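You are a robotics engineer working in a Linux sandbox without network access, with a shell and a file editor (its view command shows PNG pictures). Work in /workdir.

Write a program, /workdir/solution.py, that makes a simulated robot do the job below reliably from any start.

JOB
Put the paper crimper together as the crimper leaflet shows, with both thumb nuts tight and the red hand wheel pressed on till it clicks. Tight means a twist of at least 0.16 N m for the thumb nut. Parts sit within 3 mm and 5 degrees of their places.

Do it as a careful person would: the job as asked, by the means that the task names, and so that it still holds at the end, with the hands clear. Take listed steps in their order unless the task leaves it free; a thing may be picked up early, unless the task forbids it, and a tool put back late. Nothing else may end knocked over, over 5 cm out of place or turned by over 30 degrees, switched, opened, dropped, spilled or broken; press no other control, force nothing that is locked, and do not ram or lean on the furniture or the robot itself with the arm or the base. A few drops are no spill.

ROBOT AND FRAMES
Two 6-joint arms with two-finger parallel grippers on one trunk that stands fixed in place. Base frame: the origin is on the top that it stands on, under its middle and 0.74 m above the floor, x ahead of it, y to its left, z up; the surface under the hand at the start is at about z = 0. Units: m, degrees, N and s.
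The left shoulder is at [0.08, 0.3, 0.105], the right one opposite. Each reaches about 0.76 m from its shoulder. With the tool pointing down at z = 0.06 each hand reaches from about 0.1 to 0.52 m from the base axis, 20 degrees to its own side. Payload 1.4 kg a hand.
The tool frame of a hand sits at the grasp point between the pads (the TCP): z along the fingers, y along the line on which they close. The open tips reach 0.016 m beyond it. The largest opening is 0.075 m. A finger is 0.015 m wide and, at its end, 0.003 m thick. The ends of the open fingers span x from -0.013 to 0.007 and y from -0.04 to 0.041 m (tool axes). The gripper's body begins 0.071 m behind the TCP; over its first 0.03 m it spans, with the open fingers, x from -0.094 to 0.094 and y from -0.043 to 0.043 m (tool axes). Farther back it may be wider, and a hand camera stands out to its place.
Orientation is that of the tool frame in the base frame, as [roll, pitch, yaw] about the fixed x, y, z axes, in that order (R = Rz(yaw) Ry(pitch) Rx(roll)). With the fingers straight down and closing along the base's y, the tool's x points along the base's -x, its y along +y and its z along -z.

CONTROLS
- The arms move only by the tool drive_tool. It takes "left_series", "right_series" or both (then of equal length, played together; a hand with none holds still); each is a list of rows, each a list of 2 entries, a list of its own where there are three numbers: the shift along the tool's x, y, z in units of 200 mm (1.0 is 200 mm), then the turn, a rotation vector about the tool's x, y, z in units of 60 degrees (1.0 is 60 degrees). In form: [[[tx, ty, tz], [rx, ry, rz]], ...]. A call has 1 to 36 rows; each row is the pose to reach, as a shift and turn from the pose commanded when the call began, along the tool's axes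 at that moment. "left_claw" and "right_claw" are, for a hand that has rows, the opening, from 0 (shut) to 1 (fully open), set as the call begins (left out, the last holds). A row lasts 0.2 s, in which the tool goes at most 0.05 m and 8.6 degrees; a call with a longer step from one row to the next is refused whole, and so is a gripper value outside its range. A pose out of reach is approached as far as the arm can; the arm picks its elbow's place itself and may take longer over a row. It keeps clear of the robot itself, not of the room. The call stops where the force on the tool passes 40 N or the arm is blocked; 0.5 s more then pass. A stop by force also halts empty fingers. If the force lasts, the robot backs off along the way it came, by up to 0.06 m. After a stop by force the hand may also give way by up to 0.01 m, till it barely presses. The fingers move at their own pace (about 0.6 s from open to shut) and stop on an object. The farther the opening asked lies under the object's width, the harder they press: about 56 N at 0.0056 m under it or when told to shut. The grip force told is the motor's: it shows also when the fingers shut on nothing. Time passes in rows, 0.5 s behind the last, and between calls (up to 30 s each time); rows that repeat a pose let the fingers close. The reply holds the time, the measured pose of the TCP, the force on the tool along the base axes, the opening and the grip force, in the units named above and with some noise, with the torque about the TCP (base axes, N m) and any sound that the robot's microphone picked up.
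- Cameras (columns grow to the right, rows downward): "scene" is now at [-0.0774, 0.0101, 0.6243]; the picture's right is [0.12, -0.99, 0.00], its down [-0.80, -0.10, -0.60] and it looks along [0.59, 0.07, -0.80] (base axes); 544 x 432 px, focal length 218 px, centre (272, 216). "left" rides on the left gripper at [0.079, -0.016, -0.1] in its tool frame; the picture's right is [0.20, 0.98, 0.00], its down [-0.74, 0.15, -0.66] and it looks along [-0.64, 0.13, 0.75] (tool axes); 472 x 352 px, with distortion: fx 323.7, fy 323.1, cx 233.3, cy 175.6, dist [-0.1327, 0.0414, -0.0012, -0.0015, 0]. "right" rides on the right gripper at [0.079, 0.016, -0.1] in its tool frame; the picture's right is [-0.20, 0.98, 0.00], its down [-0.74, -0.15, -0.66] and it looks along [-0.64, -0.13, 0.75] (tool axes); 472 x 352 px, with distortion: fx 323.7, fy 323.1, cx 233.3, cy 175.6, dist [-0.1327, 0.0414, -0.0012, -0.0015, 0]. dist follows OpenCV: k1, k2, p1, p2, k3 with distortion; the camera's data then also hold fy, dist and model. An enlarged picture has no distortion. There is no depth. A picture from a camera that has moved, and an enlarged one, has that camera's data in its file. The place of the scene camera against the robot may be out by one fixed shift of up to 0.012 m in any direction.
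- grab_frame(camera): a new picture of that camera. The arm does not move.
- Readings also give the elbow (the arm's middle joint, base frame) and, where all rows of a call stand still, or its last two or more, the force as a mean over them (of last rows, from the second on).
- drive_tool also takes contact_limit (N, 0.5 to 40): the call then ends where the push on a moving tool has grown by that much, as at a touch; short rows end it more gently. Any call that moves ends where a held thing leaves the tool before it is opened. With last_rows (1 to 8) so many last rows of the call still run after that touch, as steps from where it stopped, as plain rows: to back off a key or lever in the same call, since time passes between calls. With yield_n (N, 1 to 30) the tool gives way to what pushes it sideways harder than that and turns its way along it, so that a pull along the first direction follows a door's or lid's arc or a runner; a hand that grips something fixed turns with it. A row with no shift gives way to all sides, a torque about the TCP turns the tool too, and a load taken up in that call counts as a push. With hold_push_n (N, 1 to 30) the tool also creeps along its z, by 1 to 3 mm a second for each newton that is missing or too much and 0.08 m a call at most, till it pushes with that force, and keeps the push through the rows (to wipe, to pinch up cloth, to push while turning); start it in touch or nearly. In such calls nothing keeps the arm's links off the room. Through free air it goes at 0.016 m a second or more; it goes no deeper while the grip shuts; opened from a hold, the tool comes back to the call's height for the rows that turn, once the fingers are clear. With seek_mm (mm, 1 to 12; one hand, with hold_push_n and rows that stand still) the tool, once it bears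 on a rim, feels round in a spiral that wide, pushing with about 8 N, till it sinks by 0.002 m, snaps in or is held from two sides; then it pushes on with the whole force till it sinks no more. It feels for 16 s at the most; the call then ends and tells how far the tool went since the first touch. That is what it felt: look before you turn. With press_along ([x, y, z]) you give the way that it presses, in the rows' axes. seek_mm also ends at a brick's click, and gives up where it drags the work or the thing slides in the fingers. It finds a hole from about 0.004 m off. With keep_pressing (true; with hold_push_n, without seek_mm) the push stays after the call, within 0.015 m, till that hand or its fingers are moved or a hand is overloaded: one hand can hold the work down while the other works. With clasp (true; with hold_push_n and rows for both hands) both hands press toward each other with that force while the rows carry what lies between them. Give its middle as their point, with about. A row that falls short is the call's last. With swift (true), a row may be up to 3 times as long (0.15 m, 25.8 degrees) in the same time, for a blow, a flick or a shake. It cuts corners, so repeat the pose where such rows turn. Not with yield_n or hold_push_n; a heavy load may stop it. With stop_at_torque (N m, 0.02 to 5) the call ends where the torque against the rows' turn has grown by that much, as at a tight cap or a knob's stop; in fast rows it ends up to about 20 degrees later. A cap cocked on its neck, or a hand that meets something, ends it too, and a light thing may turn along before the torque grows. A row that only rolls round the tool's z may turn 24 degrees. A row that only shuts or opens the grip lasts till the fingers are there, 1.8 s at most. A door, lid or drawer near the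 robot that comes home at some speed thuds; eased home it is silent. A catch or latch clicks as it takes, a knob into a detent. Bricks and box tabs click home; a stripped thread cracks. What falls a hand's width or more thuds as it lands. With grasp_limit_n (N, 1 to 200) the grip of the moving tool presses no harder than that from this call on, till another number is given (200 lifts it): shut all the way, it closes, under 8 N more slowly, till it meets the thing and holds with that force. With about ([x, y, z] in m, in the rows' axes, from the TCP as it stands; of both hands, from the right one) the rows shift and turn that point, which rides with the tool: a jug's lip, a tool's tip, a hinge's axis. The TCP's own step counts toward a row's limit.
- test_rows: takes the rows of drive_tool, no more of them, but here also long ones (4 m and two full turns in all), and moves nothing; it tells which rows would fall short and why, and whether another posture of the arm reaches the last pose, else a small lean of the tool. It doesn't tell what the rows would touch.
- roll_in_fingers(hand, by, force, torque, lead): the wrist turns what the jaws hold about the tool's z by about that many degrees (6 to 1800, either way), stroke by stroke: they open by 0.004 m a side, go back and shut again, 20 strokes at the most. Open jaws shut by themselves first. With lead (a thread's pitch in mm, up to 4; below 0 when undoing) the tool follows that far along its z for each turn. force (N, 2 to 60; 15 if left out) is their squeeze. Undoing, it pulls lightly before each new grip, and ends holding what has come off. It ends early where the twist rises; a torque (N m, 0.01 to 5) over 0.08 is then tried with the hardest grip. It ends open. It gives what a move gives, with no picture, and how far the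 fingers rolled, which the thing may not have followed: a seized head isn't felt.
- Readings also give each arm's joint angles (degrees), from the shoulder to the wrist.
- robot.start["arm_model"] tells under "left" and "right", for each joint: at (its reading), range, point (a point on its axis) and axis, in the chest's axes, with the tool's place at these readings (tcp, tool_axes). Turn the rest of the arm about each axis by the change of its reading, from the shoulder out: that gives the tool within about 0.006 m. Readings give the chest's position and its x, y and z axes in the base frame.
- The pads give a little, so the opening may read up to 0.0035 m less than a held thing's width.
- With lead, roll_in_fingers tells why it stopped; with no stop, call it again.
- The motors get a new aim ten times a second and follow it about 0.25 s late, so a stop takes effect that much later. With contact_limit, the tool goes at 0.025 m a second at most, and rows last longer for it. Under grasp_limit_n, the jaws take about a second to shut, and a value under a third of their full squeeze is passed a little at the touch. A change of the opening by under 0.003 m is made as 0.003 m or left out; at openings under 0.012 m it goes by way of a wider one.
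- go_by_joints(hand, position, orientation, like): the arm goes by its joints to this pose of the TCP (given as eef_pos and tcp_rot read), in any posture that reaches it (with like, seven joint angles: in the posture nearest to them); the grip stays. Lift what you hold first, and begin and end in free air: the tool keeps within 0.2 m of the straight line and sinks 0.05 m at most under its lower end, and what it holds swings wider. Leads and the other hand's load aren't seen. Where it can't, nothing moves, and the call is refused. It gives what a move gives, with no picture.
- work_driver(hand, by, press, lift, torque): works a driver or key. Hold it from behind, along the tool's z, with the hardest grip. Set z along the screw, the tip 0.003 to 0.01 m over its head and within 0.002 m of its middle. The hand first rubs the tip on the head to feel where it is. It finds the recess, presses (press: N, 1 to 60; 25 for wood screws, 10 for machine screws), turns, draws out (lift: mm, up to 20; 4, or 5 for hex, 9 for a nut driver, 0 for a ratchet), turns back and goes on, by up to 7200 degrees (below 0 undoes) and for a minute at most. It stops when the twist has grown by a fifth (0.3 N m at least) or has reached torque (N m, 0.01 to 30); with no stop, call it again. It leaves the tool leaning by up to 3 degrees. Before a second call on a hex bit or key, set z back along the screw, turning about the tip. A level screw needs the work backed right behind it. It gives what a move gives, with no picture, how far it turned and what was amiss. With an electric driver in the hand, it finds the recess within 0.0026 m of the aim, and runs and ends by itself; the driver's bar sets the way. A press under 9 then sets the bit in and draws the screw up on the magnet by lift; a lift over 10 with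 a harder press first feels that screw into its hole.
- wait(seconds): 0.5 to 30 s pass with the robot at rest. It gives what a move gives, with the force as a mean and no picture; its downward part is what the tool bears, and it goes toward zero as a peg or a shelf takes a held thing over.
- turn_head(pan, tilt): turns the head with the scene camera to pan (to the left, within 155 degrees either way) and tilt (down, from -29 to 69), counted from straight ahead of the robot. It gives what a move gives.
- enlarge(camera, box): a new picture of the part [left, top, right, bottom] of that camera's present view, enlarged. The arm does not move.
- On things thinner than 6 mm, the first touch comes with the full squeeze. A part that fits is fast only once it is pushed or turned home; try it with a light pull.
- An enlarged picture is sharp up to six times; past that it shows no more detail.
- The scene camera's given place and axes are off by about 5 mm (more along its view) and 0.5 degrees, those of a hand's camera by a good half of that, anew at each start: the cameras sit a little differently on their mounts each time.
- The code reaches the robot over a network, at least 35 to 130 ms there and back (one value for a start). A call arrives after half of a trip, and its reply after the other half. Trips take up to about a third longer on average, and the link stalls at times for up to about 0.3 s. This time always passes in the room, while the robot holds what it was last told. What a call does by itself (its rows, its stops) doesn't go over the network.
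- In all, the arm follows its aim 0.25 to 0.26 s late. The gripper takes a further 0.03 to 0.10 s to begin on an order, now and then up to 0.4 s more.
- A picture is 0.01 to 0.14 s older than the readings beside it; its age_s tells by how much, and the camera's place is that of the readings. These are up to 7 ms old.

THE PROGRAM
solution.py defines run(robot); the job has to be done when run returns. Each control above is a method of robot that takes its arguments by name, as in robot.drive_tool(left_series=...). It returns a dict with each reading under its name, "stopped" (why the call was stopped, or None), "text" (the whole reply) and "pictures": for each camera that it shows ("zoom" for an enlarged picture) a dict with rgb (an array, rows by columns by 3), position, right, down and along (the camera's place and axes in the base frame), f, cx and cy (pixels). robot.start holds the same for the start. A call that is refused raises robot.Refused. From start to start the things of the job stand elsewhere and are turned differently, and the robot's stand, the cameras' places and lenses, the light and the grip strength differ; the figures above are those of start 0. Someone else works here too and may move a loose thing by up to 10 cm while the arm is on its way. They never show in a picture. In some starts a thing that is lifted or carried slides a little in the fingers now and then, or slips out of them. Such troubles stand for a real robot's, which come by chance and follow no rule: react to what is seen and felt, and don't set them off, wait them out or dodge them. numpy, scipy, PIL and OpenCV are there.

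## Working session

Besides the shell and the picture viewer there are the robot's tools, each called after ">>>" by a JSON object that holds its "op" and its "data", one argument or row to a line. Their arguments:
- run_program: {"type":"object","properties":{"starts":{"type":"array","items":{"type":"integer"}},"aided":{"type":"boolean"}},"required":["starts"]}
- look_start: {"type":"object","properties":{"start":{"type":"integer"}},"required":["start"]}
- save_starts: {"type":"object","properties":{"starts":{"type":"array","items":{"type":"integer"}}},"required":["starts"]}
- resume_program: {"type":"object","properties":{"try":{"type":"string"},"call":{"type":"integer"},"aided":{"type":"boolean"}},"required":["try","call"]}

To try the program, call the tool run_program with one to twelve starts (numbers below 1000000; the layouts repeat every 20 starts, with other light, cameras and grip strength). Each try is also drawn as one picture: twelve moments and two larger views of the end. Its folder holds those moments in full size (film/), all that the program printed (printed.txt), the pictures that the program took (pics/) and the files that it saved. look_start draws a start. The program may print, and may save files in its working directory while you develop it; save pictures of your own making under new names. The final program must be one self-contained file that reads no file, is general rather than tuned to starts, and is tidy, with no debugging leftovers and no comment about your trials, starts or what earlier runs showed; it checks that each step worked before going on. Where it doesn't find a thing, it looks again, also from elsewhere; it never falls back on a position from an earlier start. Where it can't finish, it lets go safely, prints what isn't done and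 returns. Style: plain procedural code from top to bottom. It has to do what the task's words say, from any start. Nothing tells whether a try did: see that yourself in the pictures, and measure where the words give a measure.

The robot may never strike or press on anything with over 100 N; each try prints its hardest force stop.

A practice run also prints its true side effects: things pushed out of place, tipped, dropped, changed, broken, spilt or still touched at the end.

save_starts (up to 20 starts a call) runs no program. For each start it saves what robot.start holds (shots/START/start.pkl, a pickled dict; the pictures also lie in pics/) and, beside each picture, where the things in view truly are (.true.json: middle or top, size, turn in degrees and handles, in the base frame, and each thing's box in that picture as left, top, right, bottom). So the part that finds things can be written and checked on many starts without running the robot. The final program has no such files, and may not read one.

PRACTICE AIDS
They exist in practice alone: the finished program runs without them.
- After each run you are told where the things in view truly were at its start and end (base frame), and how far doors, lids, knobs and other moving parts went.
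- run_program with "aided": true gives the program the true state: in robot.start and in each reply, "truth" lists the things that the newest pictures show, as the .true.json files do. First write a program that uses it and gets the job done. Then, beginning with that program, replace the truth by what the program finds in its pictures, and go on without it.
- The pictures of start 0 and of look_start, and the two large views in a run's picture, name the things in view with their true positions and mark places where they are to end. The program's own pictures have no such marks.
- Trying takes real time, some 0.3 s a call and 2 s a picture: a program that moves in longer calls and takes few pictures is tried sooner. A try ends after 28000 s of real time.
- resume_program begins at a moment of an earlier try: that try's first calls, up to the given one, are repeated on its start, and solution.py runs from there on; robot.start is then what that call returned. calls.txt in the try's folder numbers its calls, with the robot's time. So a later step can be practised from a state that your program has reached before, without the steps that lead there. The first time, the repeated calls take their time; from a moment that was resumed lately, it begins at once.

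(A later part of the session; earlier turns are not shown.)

```bash
cd /workdir && sed -n '/kept s3/,/kept s4/p' runs/032_start1/log.txt | grep -vE '^   [n] ' | cut -c1-200 | head -75
```

```text
== kept s3 at call 274
> choose c279 right pressure block direct right c9.8 w14 47/22>-0/60 op 16 16 from [6 -115 29 -16 36 45] cpu1
 L31 c284 press ok sup 0.93/67 0.82/67 0.98/250 0.91/587 dT [-1.3 -0.3 0.6 -0.1 0.2 0.0] dP [2.8 -1.8 -1.8 -0.0 -0.0 0.1] at [8.1 -115.8 25.5 -15.7 35.9 45.4]
   s [3.4 0.5 -28.3] short [-0.0 -1.6 -0.3 0.1 -0.1 -0.4] F [-0 1 1] w 29.6
 L32 c288 press ok sup 1.00/70 0.96/70 0.96/133 0.91/440 dT [-0.2 -1.0 -0.5 -0.1 0.1 -0.1] dP [0.1 -0.2 -0.4 0.6 0.8 -0.5] at [8.0 -116.1 25.1 -15.6 36.8 44.6]
   s [0.3 -0.8 -14.2] short [0.6 -0.9 0.5 -0.2 -0.1 -0.4] F [-0 -1 0] w 29.6
 L33 c292 press ok sup 1.00/72 1.00/72 0.89/78 0.90/373 dT [0.8 -0.9 -0.6 -0.0 -0.1 -0.2] dP [-0.0 0.2 0.1 -0.3 0.6 0.3] at [7.7 -115.9 25.2 -16.0 37.3 44.9]
> take c293 True cpu2
   s [0.0 0.0 40.0] short [1.6 1.1 3.2 0.3 -0.5 0.1] F [2 0 -1] w 13.0
 L34 c301 press ok sup 0.98/67 1.00/65 0.00/0 0.86/195 dT [-0.2 -1.4 1.7 0.3 0.2 -0.2] dP [-1.7 0.0 -0.1 0.1 -0.9 -0.1] at [-3.2 -56.7 136.9 -0.0 0.2 0.3]
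   s [3.2 1.7 -8.7] short [1.8 -0.9 1.1 0.2 -0.3 -0.3] F [1 2 1] w 13.0
 L35 c308 press ok sup 0.97/67 1.00/67 0.00/0 0.74/191 dT [-1.4 -0.5 1.3 0.1 0.1 0.0] dP [-0.7 0.1 0.0 -0.0 -0.2 -0.0] at [-2.3 -55.3 127.2 -0.2 -0.2 -0.5]
 L36 c315 press ok sup 0.98/58 0.99/67 0.00/0 0.70/187 dT [-1.3 0.5 0.2 0.1 0.1 0.1] dP [-0.3 0.0 -0.0 -0.0 0.0 0.0] at [-1.6 -54.6 126.7 -0.7 -0.7 -0.5]
 L37 c324 press ok sup 0.98/60 0.98/60 0.00/0 0.66/181 dT [-0.3 0.3 0.3 0.1 0.1 0.0] dP [-0.1 -0.0 0.2 -0.1 -0.5 -0.0] at [0.4 -52.9 127.4 -0.4 -1.6 -0.6]
 L38 c333 press ok sup 1.00/67 1.00/67 0.00/0 0.72/180 dT [-0.9 0.3 -0.0 -0.1 0.0 0.2] dP [-0.0 0.0 -0.0 0.0 0.0 0.0] at [-1.7 -55.9 126.0 -2.0 -1.2 0.1]
 L39 c342 press ok sup 0.93/65 1.00/66 0.00/0 0.71/182 dT [-1.1 0.5 -0.1 0.0 0.1 0.2] dP [-0.0 0.0 -0.1 -0.0 0.1 -0.0] at [-1.1 -54.6 127.7 -1.6 -1.6 -0.0]
 L40 c351 press ok sup 0.99/66 0.99/67 0.00/0 0.75/170 dT [-0.6 -0.0 0.1 -0.0 -0.0 0.1] dP [0.1 -0.0 -0.0 -0.0 -0.0 -0.0] at [-0.7 -55.5 127.4 -2.0 -1.9 -0.3]
 L41 c360 press ok sup 0.99/57 0.96/66 0.00/0 0.71/185 dT [-0.7 0.3 0.0 0.0 0.0 0.1] dP [-0.1 -0.0 0.0 -0.0 -0.1 -0.0] at [-1.2 -54.1 127.2 -1.0 -1.9 -0.7]
   s [0.1 -0.6 -9.8] short [-3.2 0.2 -9.3 -0.7 1.5 0.7] F [-2 2 3] w 13.0
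 L42 c371 press ok sup 0.99/56 0.99/56 0.00/0 0.72/176 dT [-2.4 1.3 1.1 0.1 -0.0 0.4] dP [0.1 -0.0 0.0 -0.0 0.2 -0.0] at [1.1 -53.9 124.7 0.8 -1.4 -0.3]
   s [0.0 0.0 4.0] short [0.7 2.0 3.3 0.5 -0.3 0.1] F [0 -0 -2] w 13.0
 L43 c375 press ok sup 1.00/66 1.00/66 0.00/0 0.78/174 dT [-0.1 -0.6 -0.5 -0.1 0.0 -0.0] dP [-0.1 0.0 -0.0 0.0 -0.2 0.1] at [0.1 -56.6 124.9 0.2 -1.3 -0.3]
 L44 c384 press ok sup 0.96/61 1.00/67 0.00/0 0.72/183 dT [-0.4 0.5 0.3 0.1 -0.0 0.1] dP [-0.0 -0.0 0.0 0.0 0.0 -0.0] at [-0.9 -55.3 126.6 1.3 -1.1 -0.3]
 L45 c393 press ok sup 0.98/58 0.99/58 0.00/0 0.70/190 dT [-0.5 0.2 0.1 0.1 0.0 0.1] dP [-0.0 0.0 -0.1 -0.0 0.3 -0.0] at [-0.9 -53.7 126.6 0.5 -0.8 0.9]
 L46 c397 press ok sup 0.93/67 0.99/67 0.00/0 0.74/180 dT [0.0 -0.3 0.2 -0.1 -0.0 -0.0] dP [0.1 -0.0 0.1 -0.0 -0.3 0.0] at [-0.2 -55.0 127.6 0.2 -1.4 0.7]
   s [-0.5 -0.6 -9.9] short [-3.1 -0.6 -2.4 -0.5 1.0 0.4] F [1 1 -2] w 13.0
   s [-3.1 -0.6 -9.9] short [-3.5 -1.4 -7.9 -0.9 1.2 0.5] F [0 2 2] w 13.0
 L47 c403 press ok sup 0.91/57 0.93/57 0.00/0 0.72/130 dT [-2.3 1.3 0.7 0.2 -0.0 0.5] dP [0.0 -0.0 -0.1 0.0 0.2 0.0] at [1.4 -52.2 115.1 1.1 -0.9 0.1]
   s [0.0 0.0 4.0] short [0.1 0.6 1.1 -0.3 0.2 0.0] F [0 -1 -2] w 13.0
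 L48 c407 press ok sup 0.95/56 0.95/56 0.00/0 0.73/151 dT [-2.5 0.2 0.9 0.2 -0.0 0.6] dP [0.1 -0.0 0.1 -0.0 -0.2 0.0] at [-1.1 -52.5 119.0 1.6 -1.3 0.7]
 L49 c412 press ok sup 0.94/67 0.96/67 0.00/0 0.79/146 dT [0.8 -1.0 -0.3 -0.2 -0.2 -0.3] dP [0.1 0.0 -0.0 0.0 0.2 -0.0] at [0.9 -55.9 119.6 0.1 -1.6 0.5]
 L50 c417 press ok sup 0.87/66 0.96/66 0.00/0 0.81/150 dT [1.3 -0.2 -0.3 0.1 -0.0 -0.3] dP [-0.2 0.0 0.0 0.0 -0.1 -0.0] at [1.4 -55.4 118.5 0.1 -1.5 0.7]
   s [-2.2 -0.7 -9.9] short [-2.9 -1.6 -9.3 -0.7 1.1 0.1] F [-0 0 3] w 13.0
 L51 c424 press ok sup 0.92/57 0.92/57 0.00/0 0.78/133 dT [-1.2 1.1 1.1 0.1 -0.3 0.5] dP [0.0 -0.0 -0.0 -0.0 0.0 0.0] at [1.9 -52.2 114.2 0.8 -1.4 0.4]
   s [0.0 0.0 4.0] short [0.7 1.3 2.2 0.4 -0.2 0.0] F [-0 1 0] w 13.0
 L52 c428 press ok sup 0.95/55 0.96/55 0.00/0 0.77/142 dT [-0.6 0.2 0.6 0.2 0.0 0.2] dP [0.0 -0.0 -0.0 0.0 0.1 -0.0] at [0.6 -53.3 116.5 0.6 -1.1 0.6]
 L53 c433 press ok sup 0.94/55 0.96/55 0.00/0 0.74/142 dT [-0.4 0.3 1.7 0.4 -0.1 -0.0] dP [-0.0 0.0 0.0 -0.0 -0.1 -0.0] at [0.2 -53.9 119.9 1.3 -1.4 0.4]
 L54 c438 press ok sup 0.94/55 0.97/67 0.00/0 0.77/143 dT [-0.1 -0.2 0.3 0.0 -0.0 0.0] dP [0.0 -0.0 0.0 0.0 -0.1 -0.0] at [0.2 -54.8 117.5 0.7 -1.3 0.4]
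   s [-0.9 -1.0 -9.9] short [-3.4 -2.5 -9.3 -1.0 1.3 0.2] F [0 -1 2] w 13.0
 L55 c443 press ok sup 0.87/58 0.92/58 0.00/0 0.80/137 dT [-0.2 0.7 0.8 0.2 -0.3 0.3] dP [0.0 0.0 -0.0 -0.0 0.1 0.0] at [3.4 -51.6 114.3 1.2 -1.5 0.1]
   s [0.0 0.0 4.0] short [0.7 1.5 3.3 0.2 -0.1 0.0] F [-0 0 -1] w 13.0
 L56 c447 press ok sup 0.92/56 0.96/56 0.00/0 0.77/140 dT [-0.3 0.2 0.7 0.3 -0.2 0.1] dP [-0.0 -0.0 0.1 -0.0 -0.2 -0.0] at [2.4 -52.9 115.8 1.3 -1.8 0.1]
 L57 c452 press ok sup 0.92/58 0.97/67 0.00/0 0.77/135 dT [0.8 -0.3 3.4 0.5 -0.2 -0.3] dP [-0.1 0.0 -0.1 0.1 0.3 0.0] at [0.6 -55.1 121.6 1.4 -1.0 0.8]
 L58 c457 press ok sup 0.89/66 0.96/66 0.00/0 0.78/151 dT [0.7 -0.3 0.8 0.1 -0.0 -0.2] dP [0.0 0.0 -0.0 -0.0 -0.1 0.0] at [1.6 -55.4 119.2 0.4 -0.8 1.1]
   s [-1.8 -0.5 -10.0] short [-5.8 1.0 -9.4 -0.8 1.8 1.1] F [-1 2 2] w 13.0
 L59 c464 press ok sup 0.90/57 0.90/57 0.00/0 0.82/132 dT [-2.1 3.3 0.7 0.1 -0.3 0.6] dP [0.1 -0.0 0.0 -0.0 -0.1 -0.0] at [4.1 -52.7 114.3 0.9 -2.2 -0.5]
   s [0.0 0.0 4.0] short [0.6 1.3 2.1 0.2 -0.1 0.1] F [-0 -0 -3] w 13.0
 L60 c468 press ok sup 0.95/55 0.97/55 0.00/0 0.75/147 dT [-1.3 0.2 0.8 0.2 0.0 0.3] dP [-0.0 0.0 -0.0 0.0 0.1 0.0] at [2.1 -53.7 117.0 1.0 -2.0 -0.3]
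 L61 c473 press ok sup 0.95/55 0.97/55 0.00/0 0.75/149 dT [-0.9 0.2 1.5 0.4 -0.1 -0.1] dP [-0.0 0.0 -0.0 -0.0 0.0 -0.0] at [-0.6 -53.8 120.9 1.8 -1.7 -0.0]
 L62 c478 press ok sup 0.96/67 0.97/67 0.00/0 0.79/140 dT [0.8 -0.8 1.6 0.1 -0.2 -0.3] dP [0.1 -0.0 0.0 0.0 -0.0 0.0] at [0.5 -56.0 121.3 0.5 -1.8 0.4]
   s [-1.0 0.5 -9.9] short [-2.6 -1.5 -9.5 -0.7 1.5 0.2] F [-1 -2 1] w 13.0
 L63 c485 press ok sup 0.90/56 0.93/56 0.00/0 0.79/138 dT [-0.8 0.5 0.1 0.2 -0.1 0.3] dP [-0.0 -0.0 0.0 -0.0 0.0 -0.0] at [2.0 -52.8 114.4 0.9 -1.6 0.1]
   s [0.0 0.0 4.0] short [-0.0 1.2 2.9 0.0 -0.1 0.1] F [-0 -2 -3] w 13.0
 L64 c489 press ok sup 0.94/55 0.96/56 0.00/0 0.75/142 dT [-0.6 0.5 0.8 0.3 0.0 0.2] dP [0.0 0.0 -0.1 0.0 0.2 -0.0] at [1.5 -53.4 116.2 1.2 -1.3 0.2]
 L65 c494 press ok sup 0.95/67 0.96/67 0.00/0 0.81/134 dT [0.5 -0.9 1.7 0.1 -0.1 -0.3] dP [0.0 -0.0 0.0 0.0 -0.2 0.0] at [0.9 -56.1 119.7 0.9 -1.3 0.4]
 L66 c499 press ok sup 0.91/66 0.96/66 0.00/0 0.79/145 dT [0.7 0.2 -0.1 0.1 -0.0 -0.2] dP [-0.0 0.0 -0.0 -0.0 0.0 0.0] at [1.3 -55.8 119.2 1.1 -1.1 0.4]
> insert c501 False cpu13
   s [0.0 0.0 18.8] short [-0.4 0.6 1.5 -0.2 0.1 0.1] F [0 -1 -2] w 13.0
 L67 c509 press ok sup 1.00/72 1.00/72 0.76/155 0.93/605 dT [-0.6 0.2 0.1 -0.1 0.1 0.0] dP [2.8 -0.2 0.1 0.1 -0.0 0.0] at [10.4 -115.4 66.3 -15.1 36.0 44.3]
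   s [-4.2 0.0 -25.7] short [-1.9 2.2 -0.5 -0.2 0.3 0.3] F [-1 -1 -2] w 13.0
 L68 c513 press ok sup 1.00/72 0.88/72 0.79/144 0.89/476 dT [-0.2 0.2 -0.6 -0.0 0.1 -0.1] dP [-0.1 -0.0 0.3 -0.0 -0.6 -0.1] at [8.0 -117.4 40.9 -15.3 35.0 45.0]
   s [-1.7 2.1 -8.2] short [0.1 1.1 -0.1 0.3 0.4 -0.0] F [-2 -0 -1] w 13.0
 L69 c517 press ok sup 1.00/72 1.00/72 0.79/139 0.87/426 dT [0.6 -0.2 -0.2 -0.1 -0.1 -0.0] dP [-0.4 0.0 -0.2 0.1 0.3 -0.1] at [6.3 -117.0 32.7 -16.3 35.9 44.9]
   s [-0.2 1.5 -6.5] short [1.2 0.5 0.2 0.3 -0.2 -0.1] F [-0 -0 1] w 13.0
   s [0.0 0.0 40.0] short [-1.0 -1.2 -0.0 -0.2 0.3 -0.0] F [1 0 -1] w 30.0
 L70 c523 press ok sup 0.95/66 0.84/66 0.98/252 0.92/559 dT [-0.1 -0.2 0.0 -0.1 0.0 -0.0] dP [0.9 0.1 -0.0 0.0 -0.4 -0.1] at [5.1 -115.4 25.3 -15.7 35.9 45.3]
> lay_down c523 True cpu2
> free_hand c523 None cpu3
> choose c527 right pressure block direct right c9.8 w14 47/22>-0/60 op 16 16 from [5 -115 25 -16 36 45] cpu1
 L71 c532 press ok sup 0.88/66 0.84/66 0.99/260 0.91/583 dT [-0.4 0.1 -0.0 -0.1 0.1 0.0] dP [0.1 -0.0 -0.0 0.0 -0.1 0.0] at [5.3 -115.4 25.3 -15.7 35.8 45.4]
   s [-2.2 0.2 -26.9] short [-0.3 0.2 -0.1 -0.1 0.3 0.0] F [0 -0 0] w 30.0
 L72 c536 press ok sup 1.00/72 0.86/72 0.97/125 0.92/448 dT [-0.0 -0.2 -0.4 -0.1 0.0 -0.0] dP [-0.5 -0.1 -0.2 0.5 0.6 -0.3] at [5.0 -115.8 25.5 -15.5 36.5 44.9]
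   s [-0.4 0.1 -13.5] short [0.6 0.8 1.5 0.4 -0.2 -0.3] F [-0 -0 -0] w 30.0
 L73 c540 press ok sup 1.00/71 1.00/72 0.90/67 0.91/383 dT [-0.2 0.6 -0.4 0.0 0.0 0.0] dP [-0.6 -0.2 -0.2 -0.2 0.8 -0.0] at [4.6 -116.4 25.7 -16.0 37.2 44.7]
> take c542 True cpu1
```

```bash
cd /workdir && ls && wc src/*.py && cat mk.sh && cat src/10*.py src/20*.py
```

```text
__pycache__
exp
mk.sh
pics
runs
shots
solution.py
src
start0
tools
view
   88   274  2084 src/10_geom.py
  165  1301  8565 src/20_shapes.py
   64   575  4032 src/25_parts.py
  190  1362  9913 src/30_see.py
   62   415  2767 src/40_kin.py
  195  1225  9183 src/50_arm.py
   97   624  5384 src/55_look.py
  171  1164  8913 src/60_find.py
  232  1528 11483 src/65_plan.py
  235  1304 10236 src/70_handle.py
  112   728  5055 src/75_fasten.py
  124   593  5082 src/80_job.py
 1735 11093 82697 total
#!/bin/bash
cd /workdir; if [ -z "$1" ]; then cat src/*.py > solution.py; else cat src/*.py exp/dbg.py exp/$1.py > solution.py; fi; python3 -m py_compile solution.py && python3 -m pyflakes solution.py 2>/dev/null | head
from itertools import product
from types import SimpleNamespace as Record

import cv2
import numpy as np
from scipy.spatial import ConvexHull
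from scipy.spatial.transform import Rotation

MM = 0.001
DEG = np.pi / 180
X, Y, Z = np.eye(3)


# ---------------------------------------------------------------- poses, as 4 x 4 matrices

def pose(place=(0, 0, 0), axes=np.eye(3)):
    T = np.eye(4)
    T[:3, :3], T[:3, 3] = axes, place
    return T


def unit(v):
    return np.asarray(v, float) / np.maximum(np.linalg.norm(v, axis=-1, keepdims=True), 1e-12)


def spin(vector):
    return cv2.Rodrigues(np.asarray(vector, float))[0]


def turn(axis, degrees):
    return spin(degrees * DEG * unit(axis))


def rotvec(axes):
    return Rotation.from_matrix(axes).as_rotvec()


def angle(a, b):
    return np.arccos(np.clip(unit(a) @ unit(b), -1, 1)) / DEG


def inverse(T):
    return pose(-T[:3, :3].T @ T[:3, 3], T[:3, :3].T)


def carry(T, points):
    return np.asarray(points) @ T[:3, :3].T + T[:3, 3]


def shifted(T, by):
    return pose(T[:3, 3] + by, T[:3, :3])


def gap(A, B):
    """Shift and turn, along the outer frame's axes, that lead from pose A to pose B."""
    return np.r_[B[:3, 3] - A[:3, 3], rotvec(B[:3, :3] @ A[:3, :3].T)]


def is_close(A, B, shift, tilt):
    """Whether two poses are within so many mm and degrees of each other."""
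    step = gap(A, B)
    return np.linalg.norm(step[:3]) < shift * MM and np.linalg.norm(step[3:]) < tilt * DEG


def stepped(T, step):
    return pose(T[:3, 3] + step[:3], spin(step[3:]) @ T[:3, :3])


def own_gap(A, B):
    """The same, along A's own axes."""
    return gap(np.eye(4), inverse(A) @ B)


def own_step(T, step):
    return T @ pose(step[:3], spin(step[3:]))


def frame(T, parent=None):
    """A pose that pictures can correct, possibly riding on another one."""
    return Record(pose=T, parent=parent)


def world(node):
    return node.pose if node.parent is None else world(node.parent) @ node.pose


def rides_on(node, other):
    return node is not None and (node is other or rides_on(node.parent, other))


# ---------------------------------------------------------------- shapes made of convex solids (sizes in mm)

TEAL, GREEN, WARM, PALE, BRASS, RED, DARK = range(7)


def ring(radius, x=0.0, y=0.0, sides=32):
    a = np.arange(sides) * 2 * np.pi / sides
    return np.c_[x + radius * np.cos(a), y + radius * np.sin(a)]


def prism(outline, low, high):
    return np.array([[x, y, z] for z in (low, high) for x, y in outline]) * MM


def box(x0, x1, y0, y1, low, high):
    return prism([(x0, y0), (x1, y0), (x1, y1), (x0, y1)], low, high)


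def axle(radius, y0, y1):
    return prism(ring(radius), y0, y1)[:, [0, 2, 1]]


def hole(radius, x, y, z):
    """Edge points of a hole's rim in a level face at height z, which looks away from z = 0."""
    out = np.c_[ring(1, sides=24), np.zeros(24)]
    normal = np.sign(z) * Z - 0.02 * out
    return np.c_[(np.array([x, y, z]) + radius * out) * MM, np.cross(Z, out), normal, normal, -out]


def lobed(y):
    """Edge points of the hand wheel's wavy rim at y."""
    a = np.arange(128) * 2 * np.pi / 128
    places = (19.5 - 0.8 * np.cos(16 * a))[:, None] * np.c_[np.cos(a), 0 * a, np.sin(a)] + y * Y
    along = unit(np.roll(places, -1, 0) - np.roll(places, 1, 0))
    face, side = np.tile(np.sign(y) * Y, (128, 1)), np.cross(Y, along)
    return np.c_[places * MM, along, face, side, unit(face + side)]


def edges_of(corners, spacing):
    """Points on a solid's edges: place, direction, the two faces' normals and the way out."""
    hull, rows = ConvexHull(corners), []
    for i, (face, others) in enumerate(zip(hull.simplices, hull.neighbors)):
        for k, j in enumerate(others):
            n1, n2 = hull.equations[i, :3], hull.equations[j, :3]
            if j > i and n1 @ n2 < 0.9999:
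                a, b = corners[np.delete(face, k)]
                count = max(1, int(np.linalg.norm(b - a) / spacing))
                places = a + np.outer(np.arange(count) + 0.5, b - a) / count
                rows.append(np.c_[places, np.tile(np.r_[unit(b - a), n1, n2, unit(n1 + n2)], (count, 1))])
    return np.vstack(rows)


def shape(tint, solids, spacing, holes=(), sheen=0.0, graze=0.0):
    """The solids' planes, bounding balls and free edge points.

    Sheen is how readily it mirrors other colours; graze is the sine of the angle below which its faces mirror alone.
    """
    planes = [np.unique(ConvexHull(s).equations.round(8), axis=0) for s in solids]
    edges = list(holes)
    for i, solid in enumerate(solids):
        e = edges_of(solid, spacing * MM)
        for p in planes[:i] + planes[i + 1:]:
            e = e[(e[:, :3] @ p[:, :3].T + p[:, 3]).max(1) > 1e-5]
        edges.append(e)
    balls = [(s.mean(0), np.linalg.norm(s - s.mean(0), axis=1).max()) for s in solids]
    edges, corners = np.vstack(edges), np.vstack(solids)
    probes = np.vstack([corners, edges[:, :3]])
    probes = probes[np.unique((probes / (3 * MM)).round(), axis=0, return_index=True)[1]]
    return Record(tint=tint, sheen=sheen, graze=graze, planes=planes, balls=balls, edges=edges, corners=corners, probes=probes)


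def hidden(points, eye, things):
    """Which of the points the things hide from the eye."""
    out = np.zeros(len(points), bool)
    for form, node in things:
        T = world(node)
        start, rays = carry(inverse(T), eye), (points - eye) @ T[:3, :3]
        ways = unit(rays)
        for p, (middle, radius) in zip(form.planes, form.balls):
            near = ((middle - start) ** 2).sum() - (ways @ (middle - start)) ** 2 < radius ** 2
            if near.any():
                height, rate = p[:, :3] @ start + p[:, 3] + 1e-4, rays[near] @ p[:, :3].T
                t = -height / np.where(np.abs(rate) < 1e-12, 1e-12, rate)
                enter, leave = np.where(rate < 0, t, 0).max(1), np.where(rate >= 0, t, 1).min(1)
                out[near] |= np.maximum(enter, 0) < np.minimum(leave, 1)
    return out


def depth_outside(points, things):
    """How far each point lies outside the nearest solid; below zero inside."""
    out = np.full(len(points), 1.0)
    for form, node in things:
        local = carry(inverse(world(node)), points)
        for p, (middle, radius) in zip(form.planes, form.balls):
            near = ((local - middle) ** 2).sum(1) < (radius + 0.03) ** 2
            if near.any():
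                out[near] = np.minimum(out[near], (local[near] @ p[:, :3].T + p[:, 3]).max(1))
    return out


def distance(movers, things):
    """The least gap between two sets of things."""
    points = [np.vstack([carry(world(node), form.probes) for form, node in group]) for group in (movers, things)]
    return min(depth_outside(points[0], things).min(), depth_outside(points[1], movers).min())


# ---------------------------------------------------------------- the crimper, about the stand's middle on the table

SIDES = (1, -1)
MAT_TOP, POST_TOP, STUD_TOP = 10, 93, 117.7
STAND = shape(TEAL, [box(-40, 40, -85, 85, MAT_TOP, 22)]
              + [box(x0, x1, 55 * s - 7, 55 * s + 7, 22, top) for s in SIDES
                 for x0, x1, top in ((-23, -5.5, POST_TOP), (-5.5, 5.5, 40), (5.5, 23, POST_TOP))], 2.5)
STUDS = shape(WARM, [prism(ring(3, 17 * s, 55 * s, 16), POST_TOP, STUD_TOP) for s in SIDES], 2)
MAT = shape(GREEN, [box(-93, 156.5, -285, 285, MAT_TOP - 0.5, MAT_TOP)], 8)
RAILS = shape(WARM, [box(-93, 156.5, 273.8 * s, 285 * s, MAT_TOP, 27) for s in SIDES], 10)
PEGS = shape(WARM, [box(x - 7, x + 7, y - 6, y + 6, MAT_TOP, 26.5) for x in (-50, -22) for y in (-146, -212)], 4)
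RISERS = shape(WARM, [box(38, 78, y - 5, y + 5, MAT_TOP, 20) for y in (-146, -226)], 4)
CHOCKS = shape(WARM, [box(x + 13 * a - 3, x + 13 * a + 3, y + 36 * b - 4, y + 36 * b + 4, MAT_TOP, 15)
                      for x, y in ((22, 196), (-40, 200)) for a in SIDES for b in SIDES]
               + [box(x - 3, x + 3, 178, 194, MAT_TOP, 16) for x in (83, 115)], 10)
BOARD = shape(WARM, [box(-93, 156.5, -285, 285, 0, MAT_TOP - 0.5)], 100)
TABLE = shape(WARM, [box(-600, 600, -900, 900, -30, 0)], 1000)
LEAFLET = shape(PALE, [np.array([(x, y, z) for x, z in ((170, 0), (310, 265), (370, 0)) for y in (-300, 300)]) * MM], 30)

ROLLER = [axle(14.4, -47, 47), axle(5, 47, 61)]
IDLER = shape(PALE, ROLLER + [axle(5, -61, -47)], 2, sheen=0.4)
DRIVER = shape(PALE, ROLLER + [axle(5, -63, -47), axle(8, -67, -63), axle(3.8, -81, -67)], 2, sheen=0.4)
BLOCK = shape(BRASS, [box(-23, 23, -7, 7, -5, 5), box(-5, 5, -6, 6, -20, -5)], 1.2,
              [hole(3.5, x, 0, z) for x in (-17, 17) for z in (-5, 5)], sheen=0.2, graze=0.33)
PLATE = shape(PALE, [prism(np.vstack([ring(4, 21 * a, 62 * b, 16) for a in SIDES for b in SIDES]), -3, 3)], 2,
              [hole(3.5, 17 * s, 55 * s, z) for s in SIDES for z in (-3, 3)])
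NUT = shape(DARK, [prism(ring(12.8, sides=48), -4, 7), prism(ring(6), -7, -4)], 1.5, [hole(3.2, 0, 0, 7)], sheen=0.3)
WHEEL = shape(RED, [np.vstack([lobed(y)[4::8, :3] for y in (-10, 10)])], 1.5, graze=0.33)
WHEEL.edges = np.vstack([WHEEL.edges[np.abs(WHEEL.edges[:, 4]) > 0.9], lobed(-10), lobed(10)])
BORE = Record(**dict(vars(WHEEL), edges=hole(4, 0, 0, 10).reshape(-1, 5, 3)[..., [0, 2, 1]].reshape(-1, 15)))


# ---------------------------------------------------------------- the hand, about the TCP

def finger(side):
    """One finger beside its pad's plane, from cross sections: z, x of back and front, inner y, outer y of both."""
    cuts = [(16, -5.8, 5.1, 0, 2.9, 2.9), (3.8, -17, 5.3, 0, 5.1, 0.5), (-9.7, -28.3, 5.1, 0.6, 7.3, 1),
            (-55.4, -69.9, 5.7, 3.6, 25.9, 15)]
    layers = [[(front, inner, z), (front, a, z), (back, inner, z), (back, b, z)] for z, back, front, inner, a, b in cuts]
    return shape(DARK, [np.array(low + high) * [1, side, 1] * MM for low, high in zip(layers, layers[1:])], 1.5)


def knuckle(side):
    wedge = [(x, y * side, z) for x, z in ((6, -55), (-50, -36), (-94, -53), (-94, -80), (6, -80))
             for y in (2, 27 if z < -50 else 14)]
    return shape(DARK, [np.array(wedge) * MM], 8)


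FINGERS = [finger(s) for s in SIDES]
KNUCKLES = [knuckle(s) for s in SIDES]
PALMS = {s: shape(DARK, [box(-94, 6, -45, 45, -101, -69), prism(ring(33, -44, 0, 8), -205, -101),
                         prism([(-15, -3 * s - 8), (-15, -3 * s + 8), (66, -16 * s - 8), (66, -16 * s + 8)], -117, -103)], 10)
         for s in SIDES}
LENS = shape(DARK, [box(-14, 14, -14, 14, -26, 1.5)], 8)
TRUNK = shape(DARK, [prism(ring(50, sides=8), 0, 40), prism(ring(28, sides=8), 40, 600)]
              + [prism(ring(60, 60, 300 * s, 8), 0, 150) for s in SIDES], 30)
LINK = shape(DARK, [prism(ring(50, sides=8), -45, 305)], 100)
```

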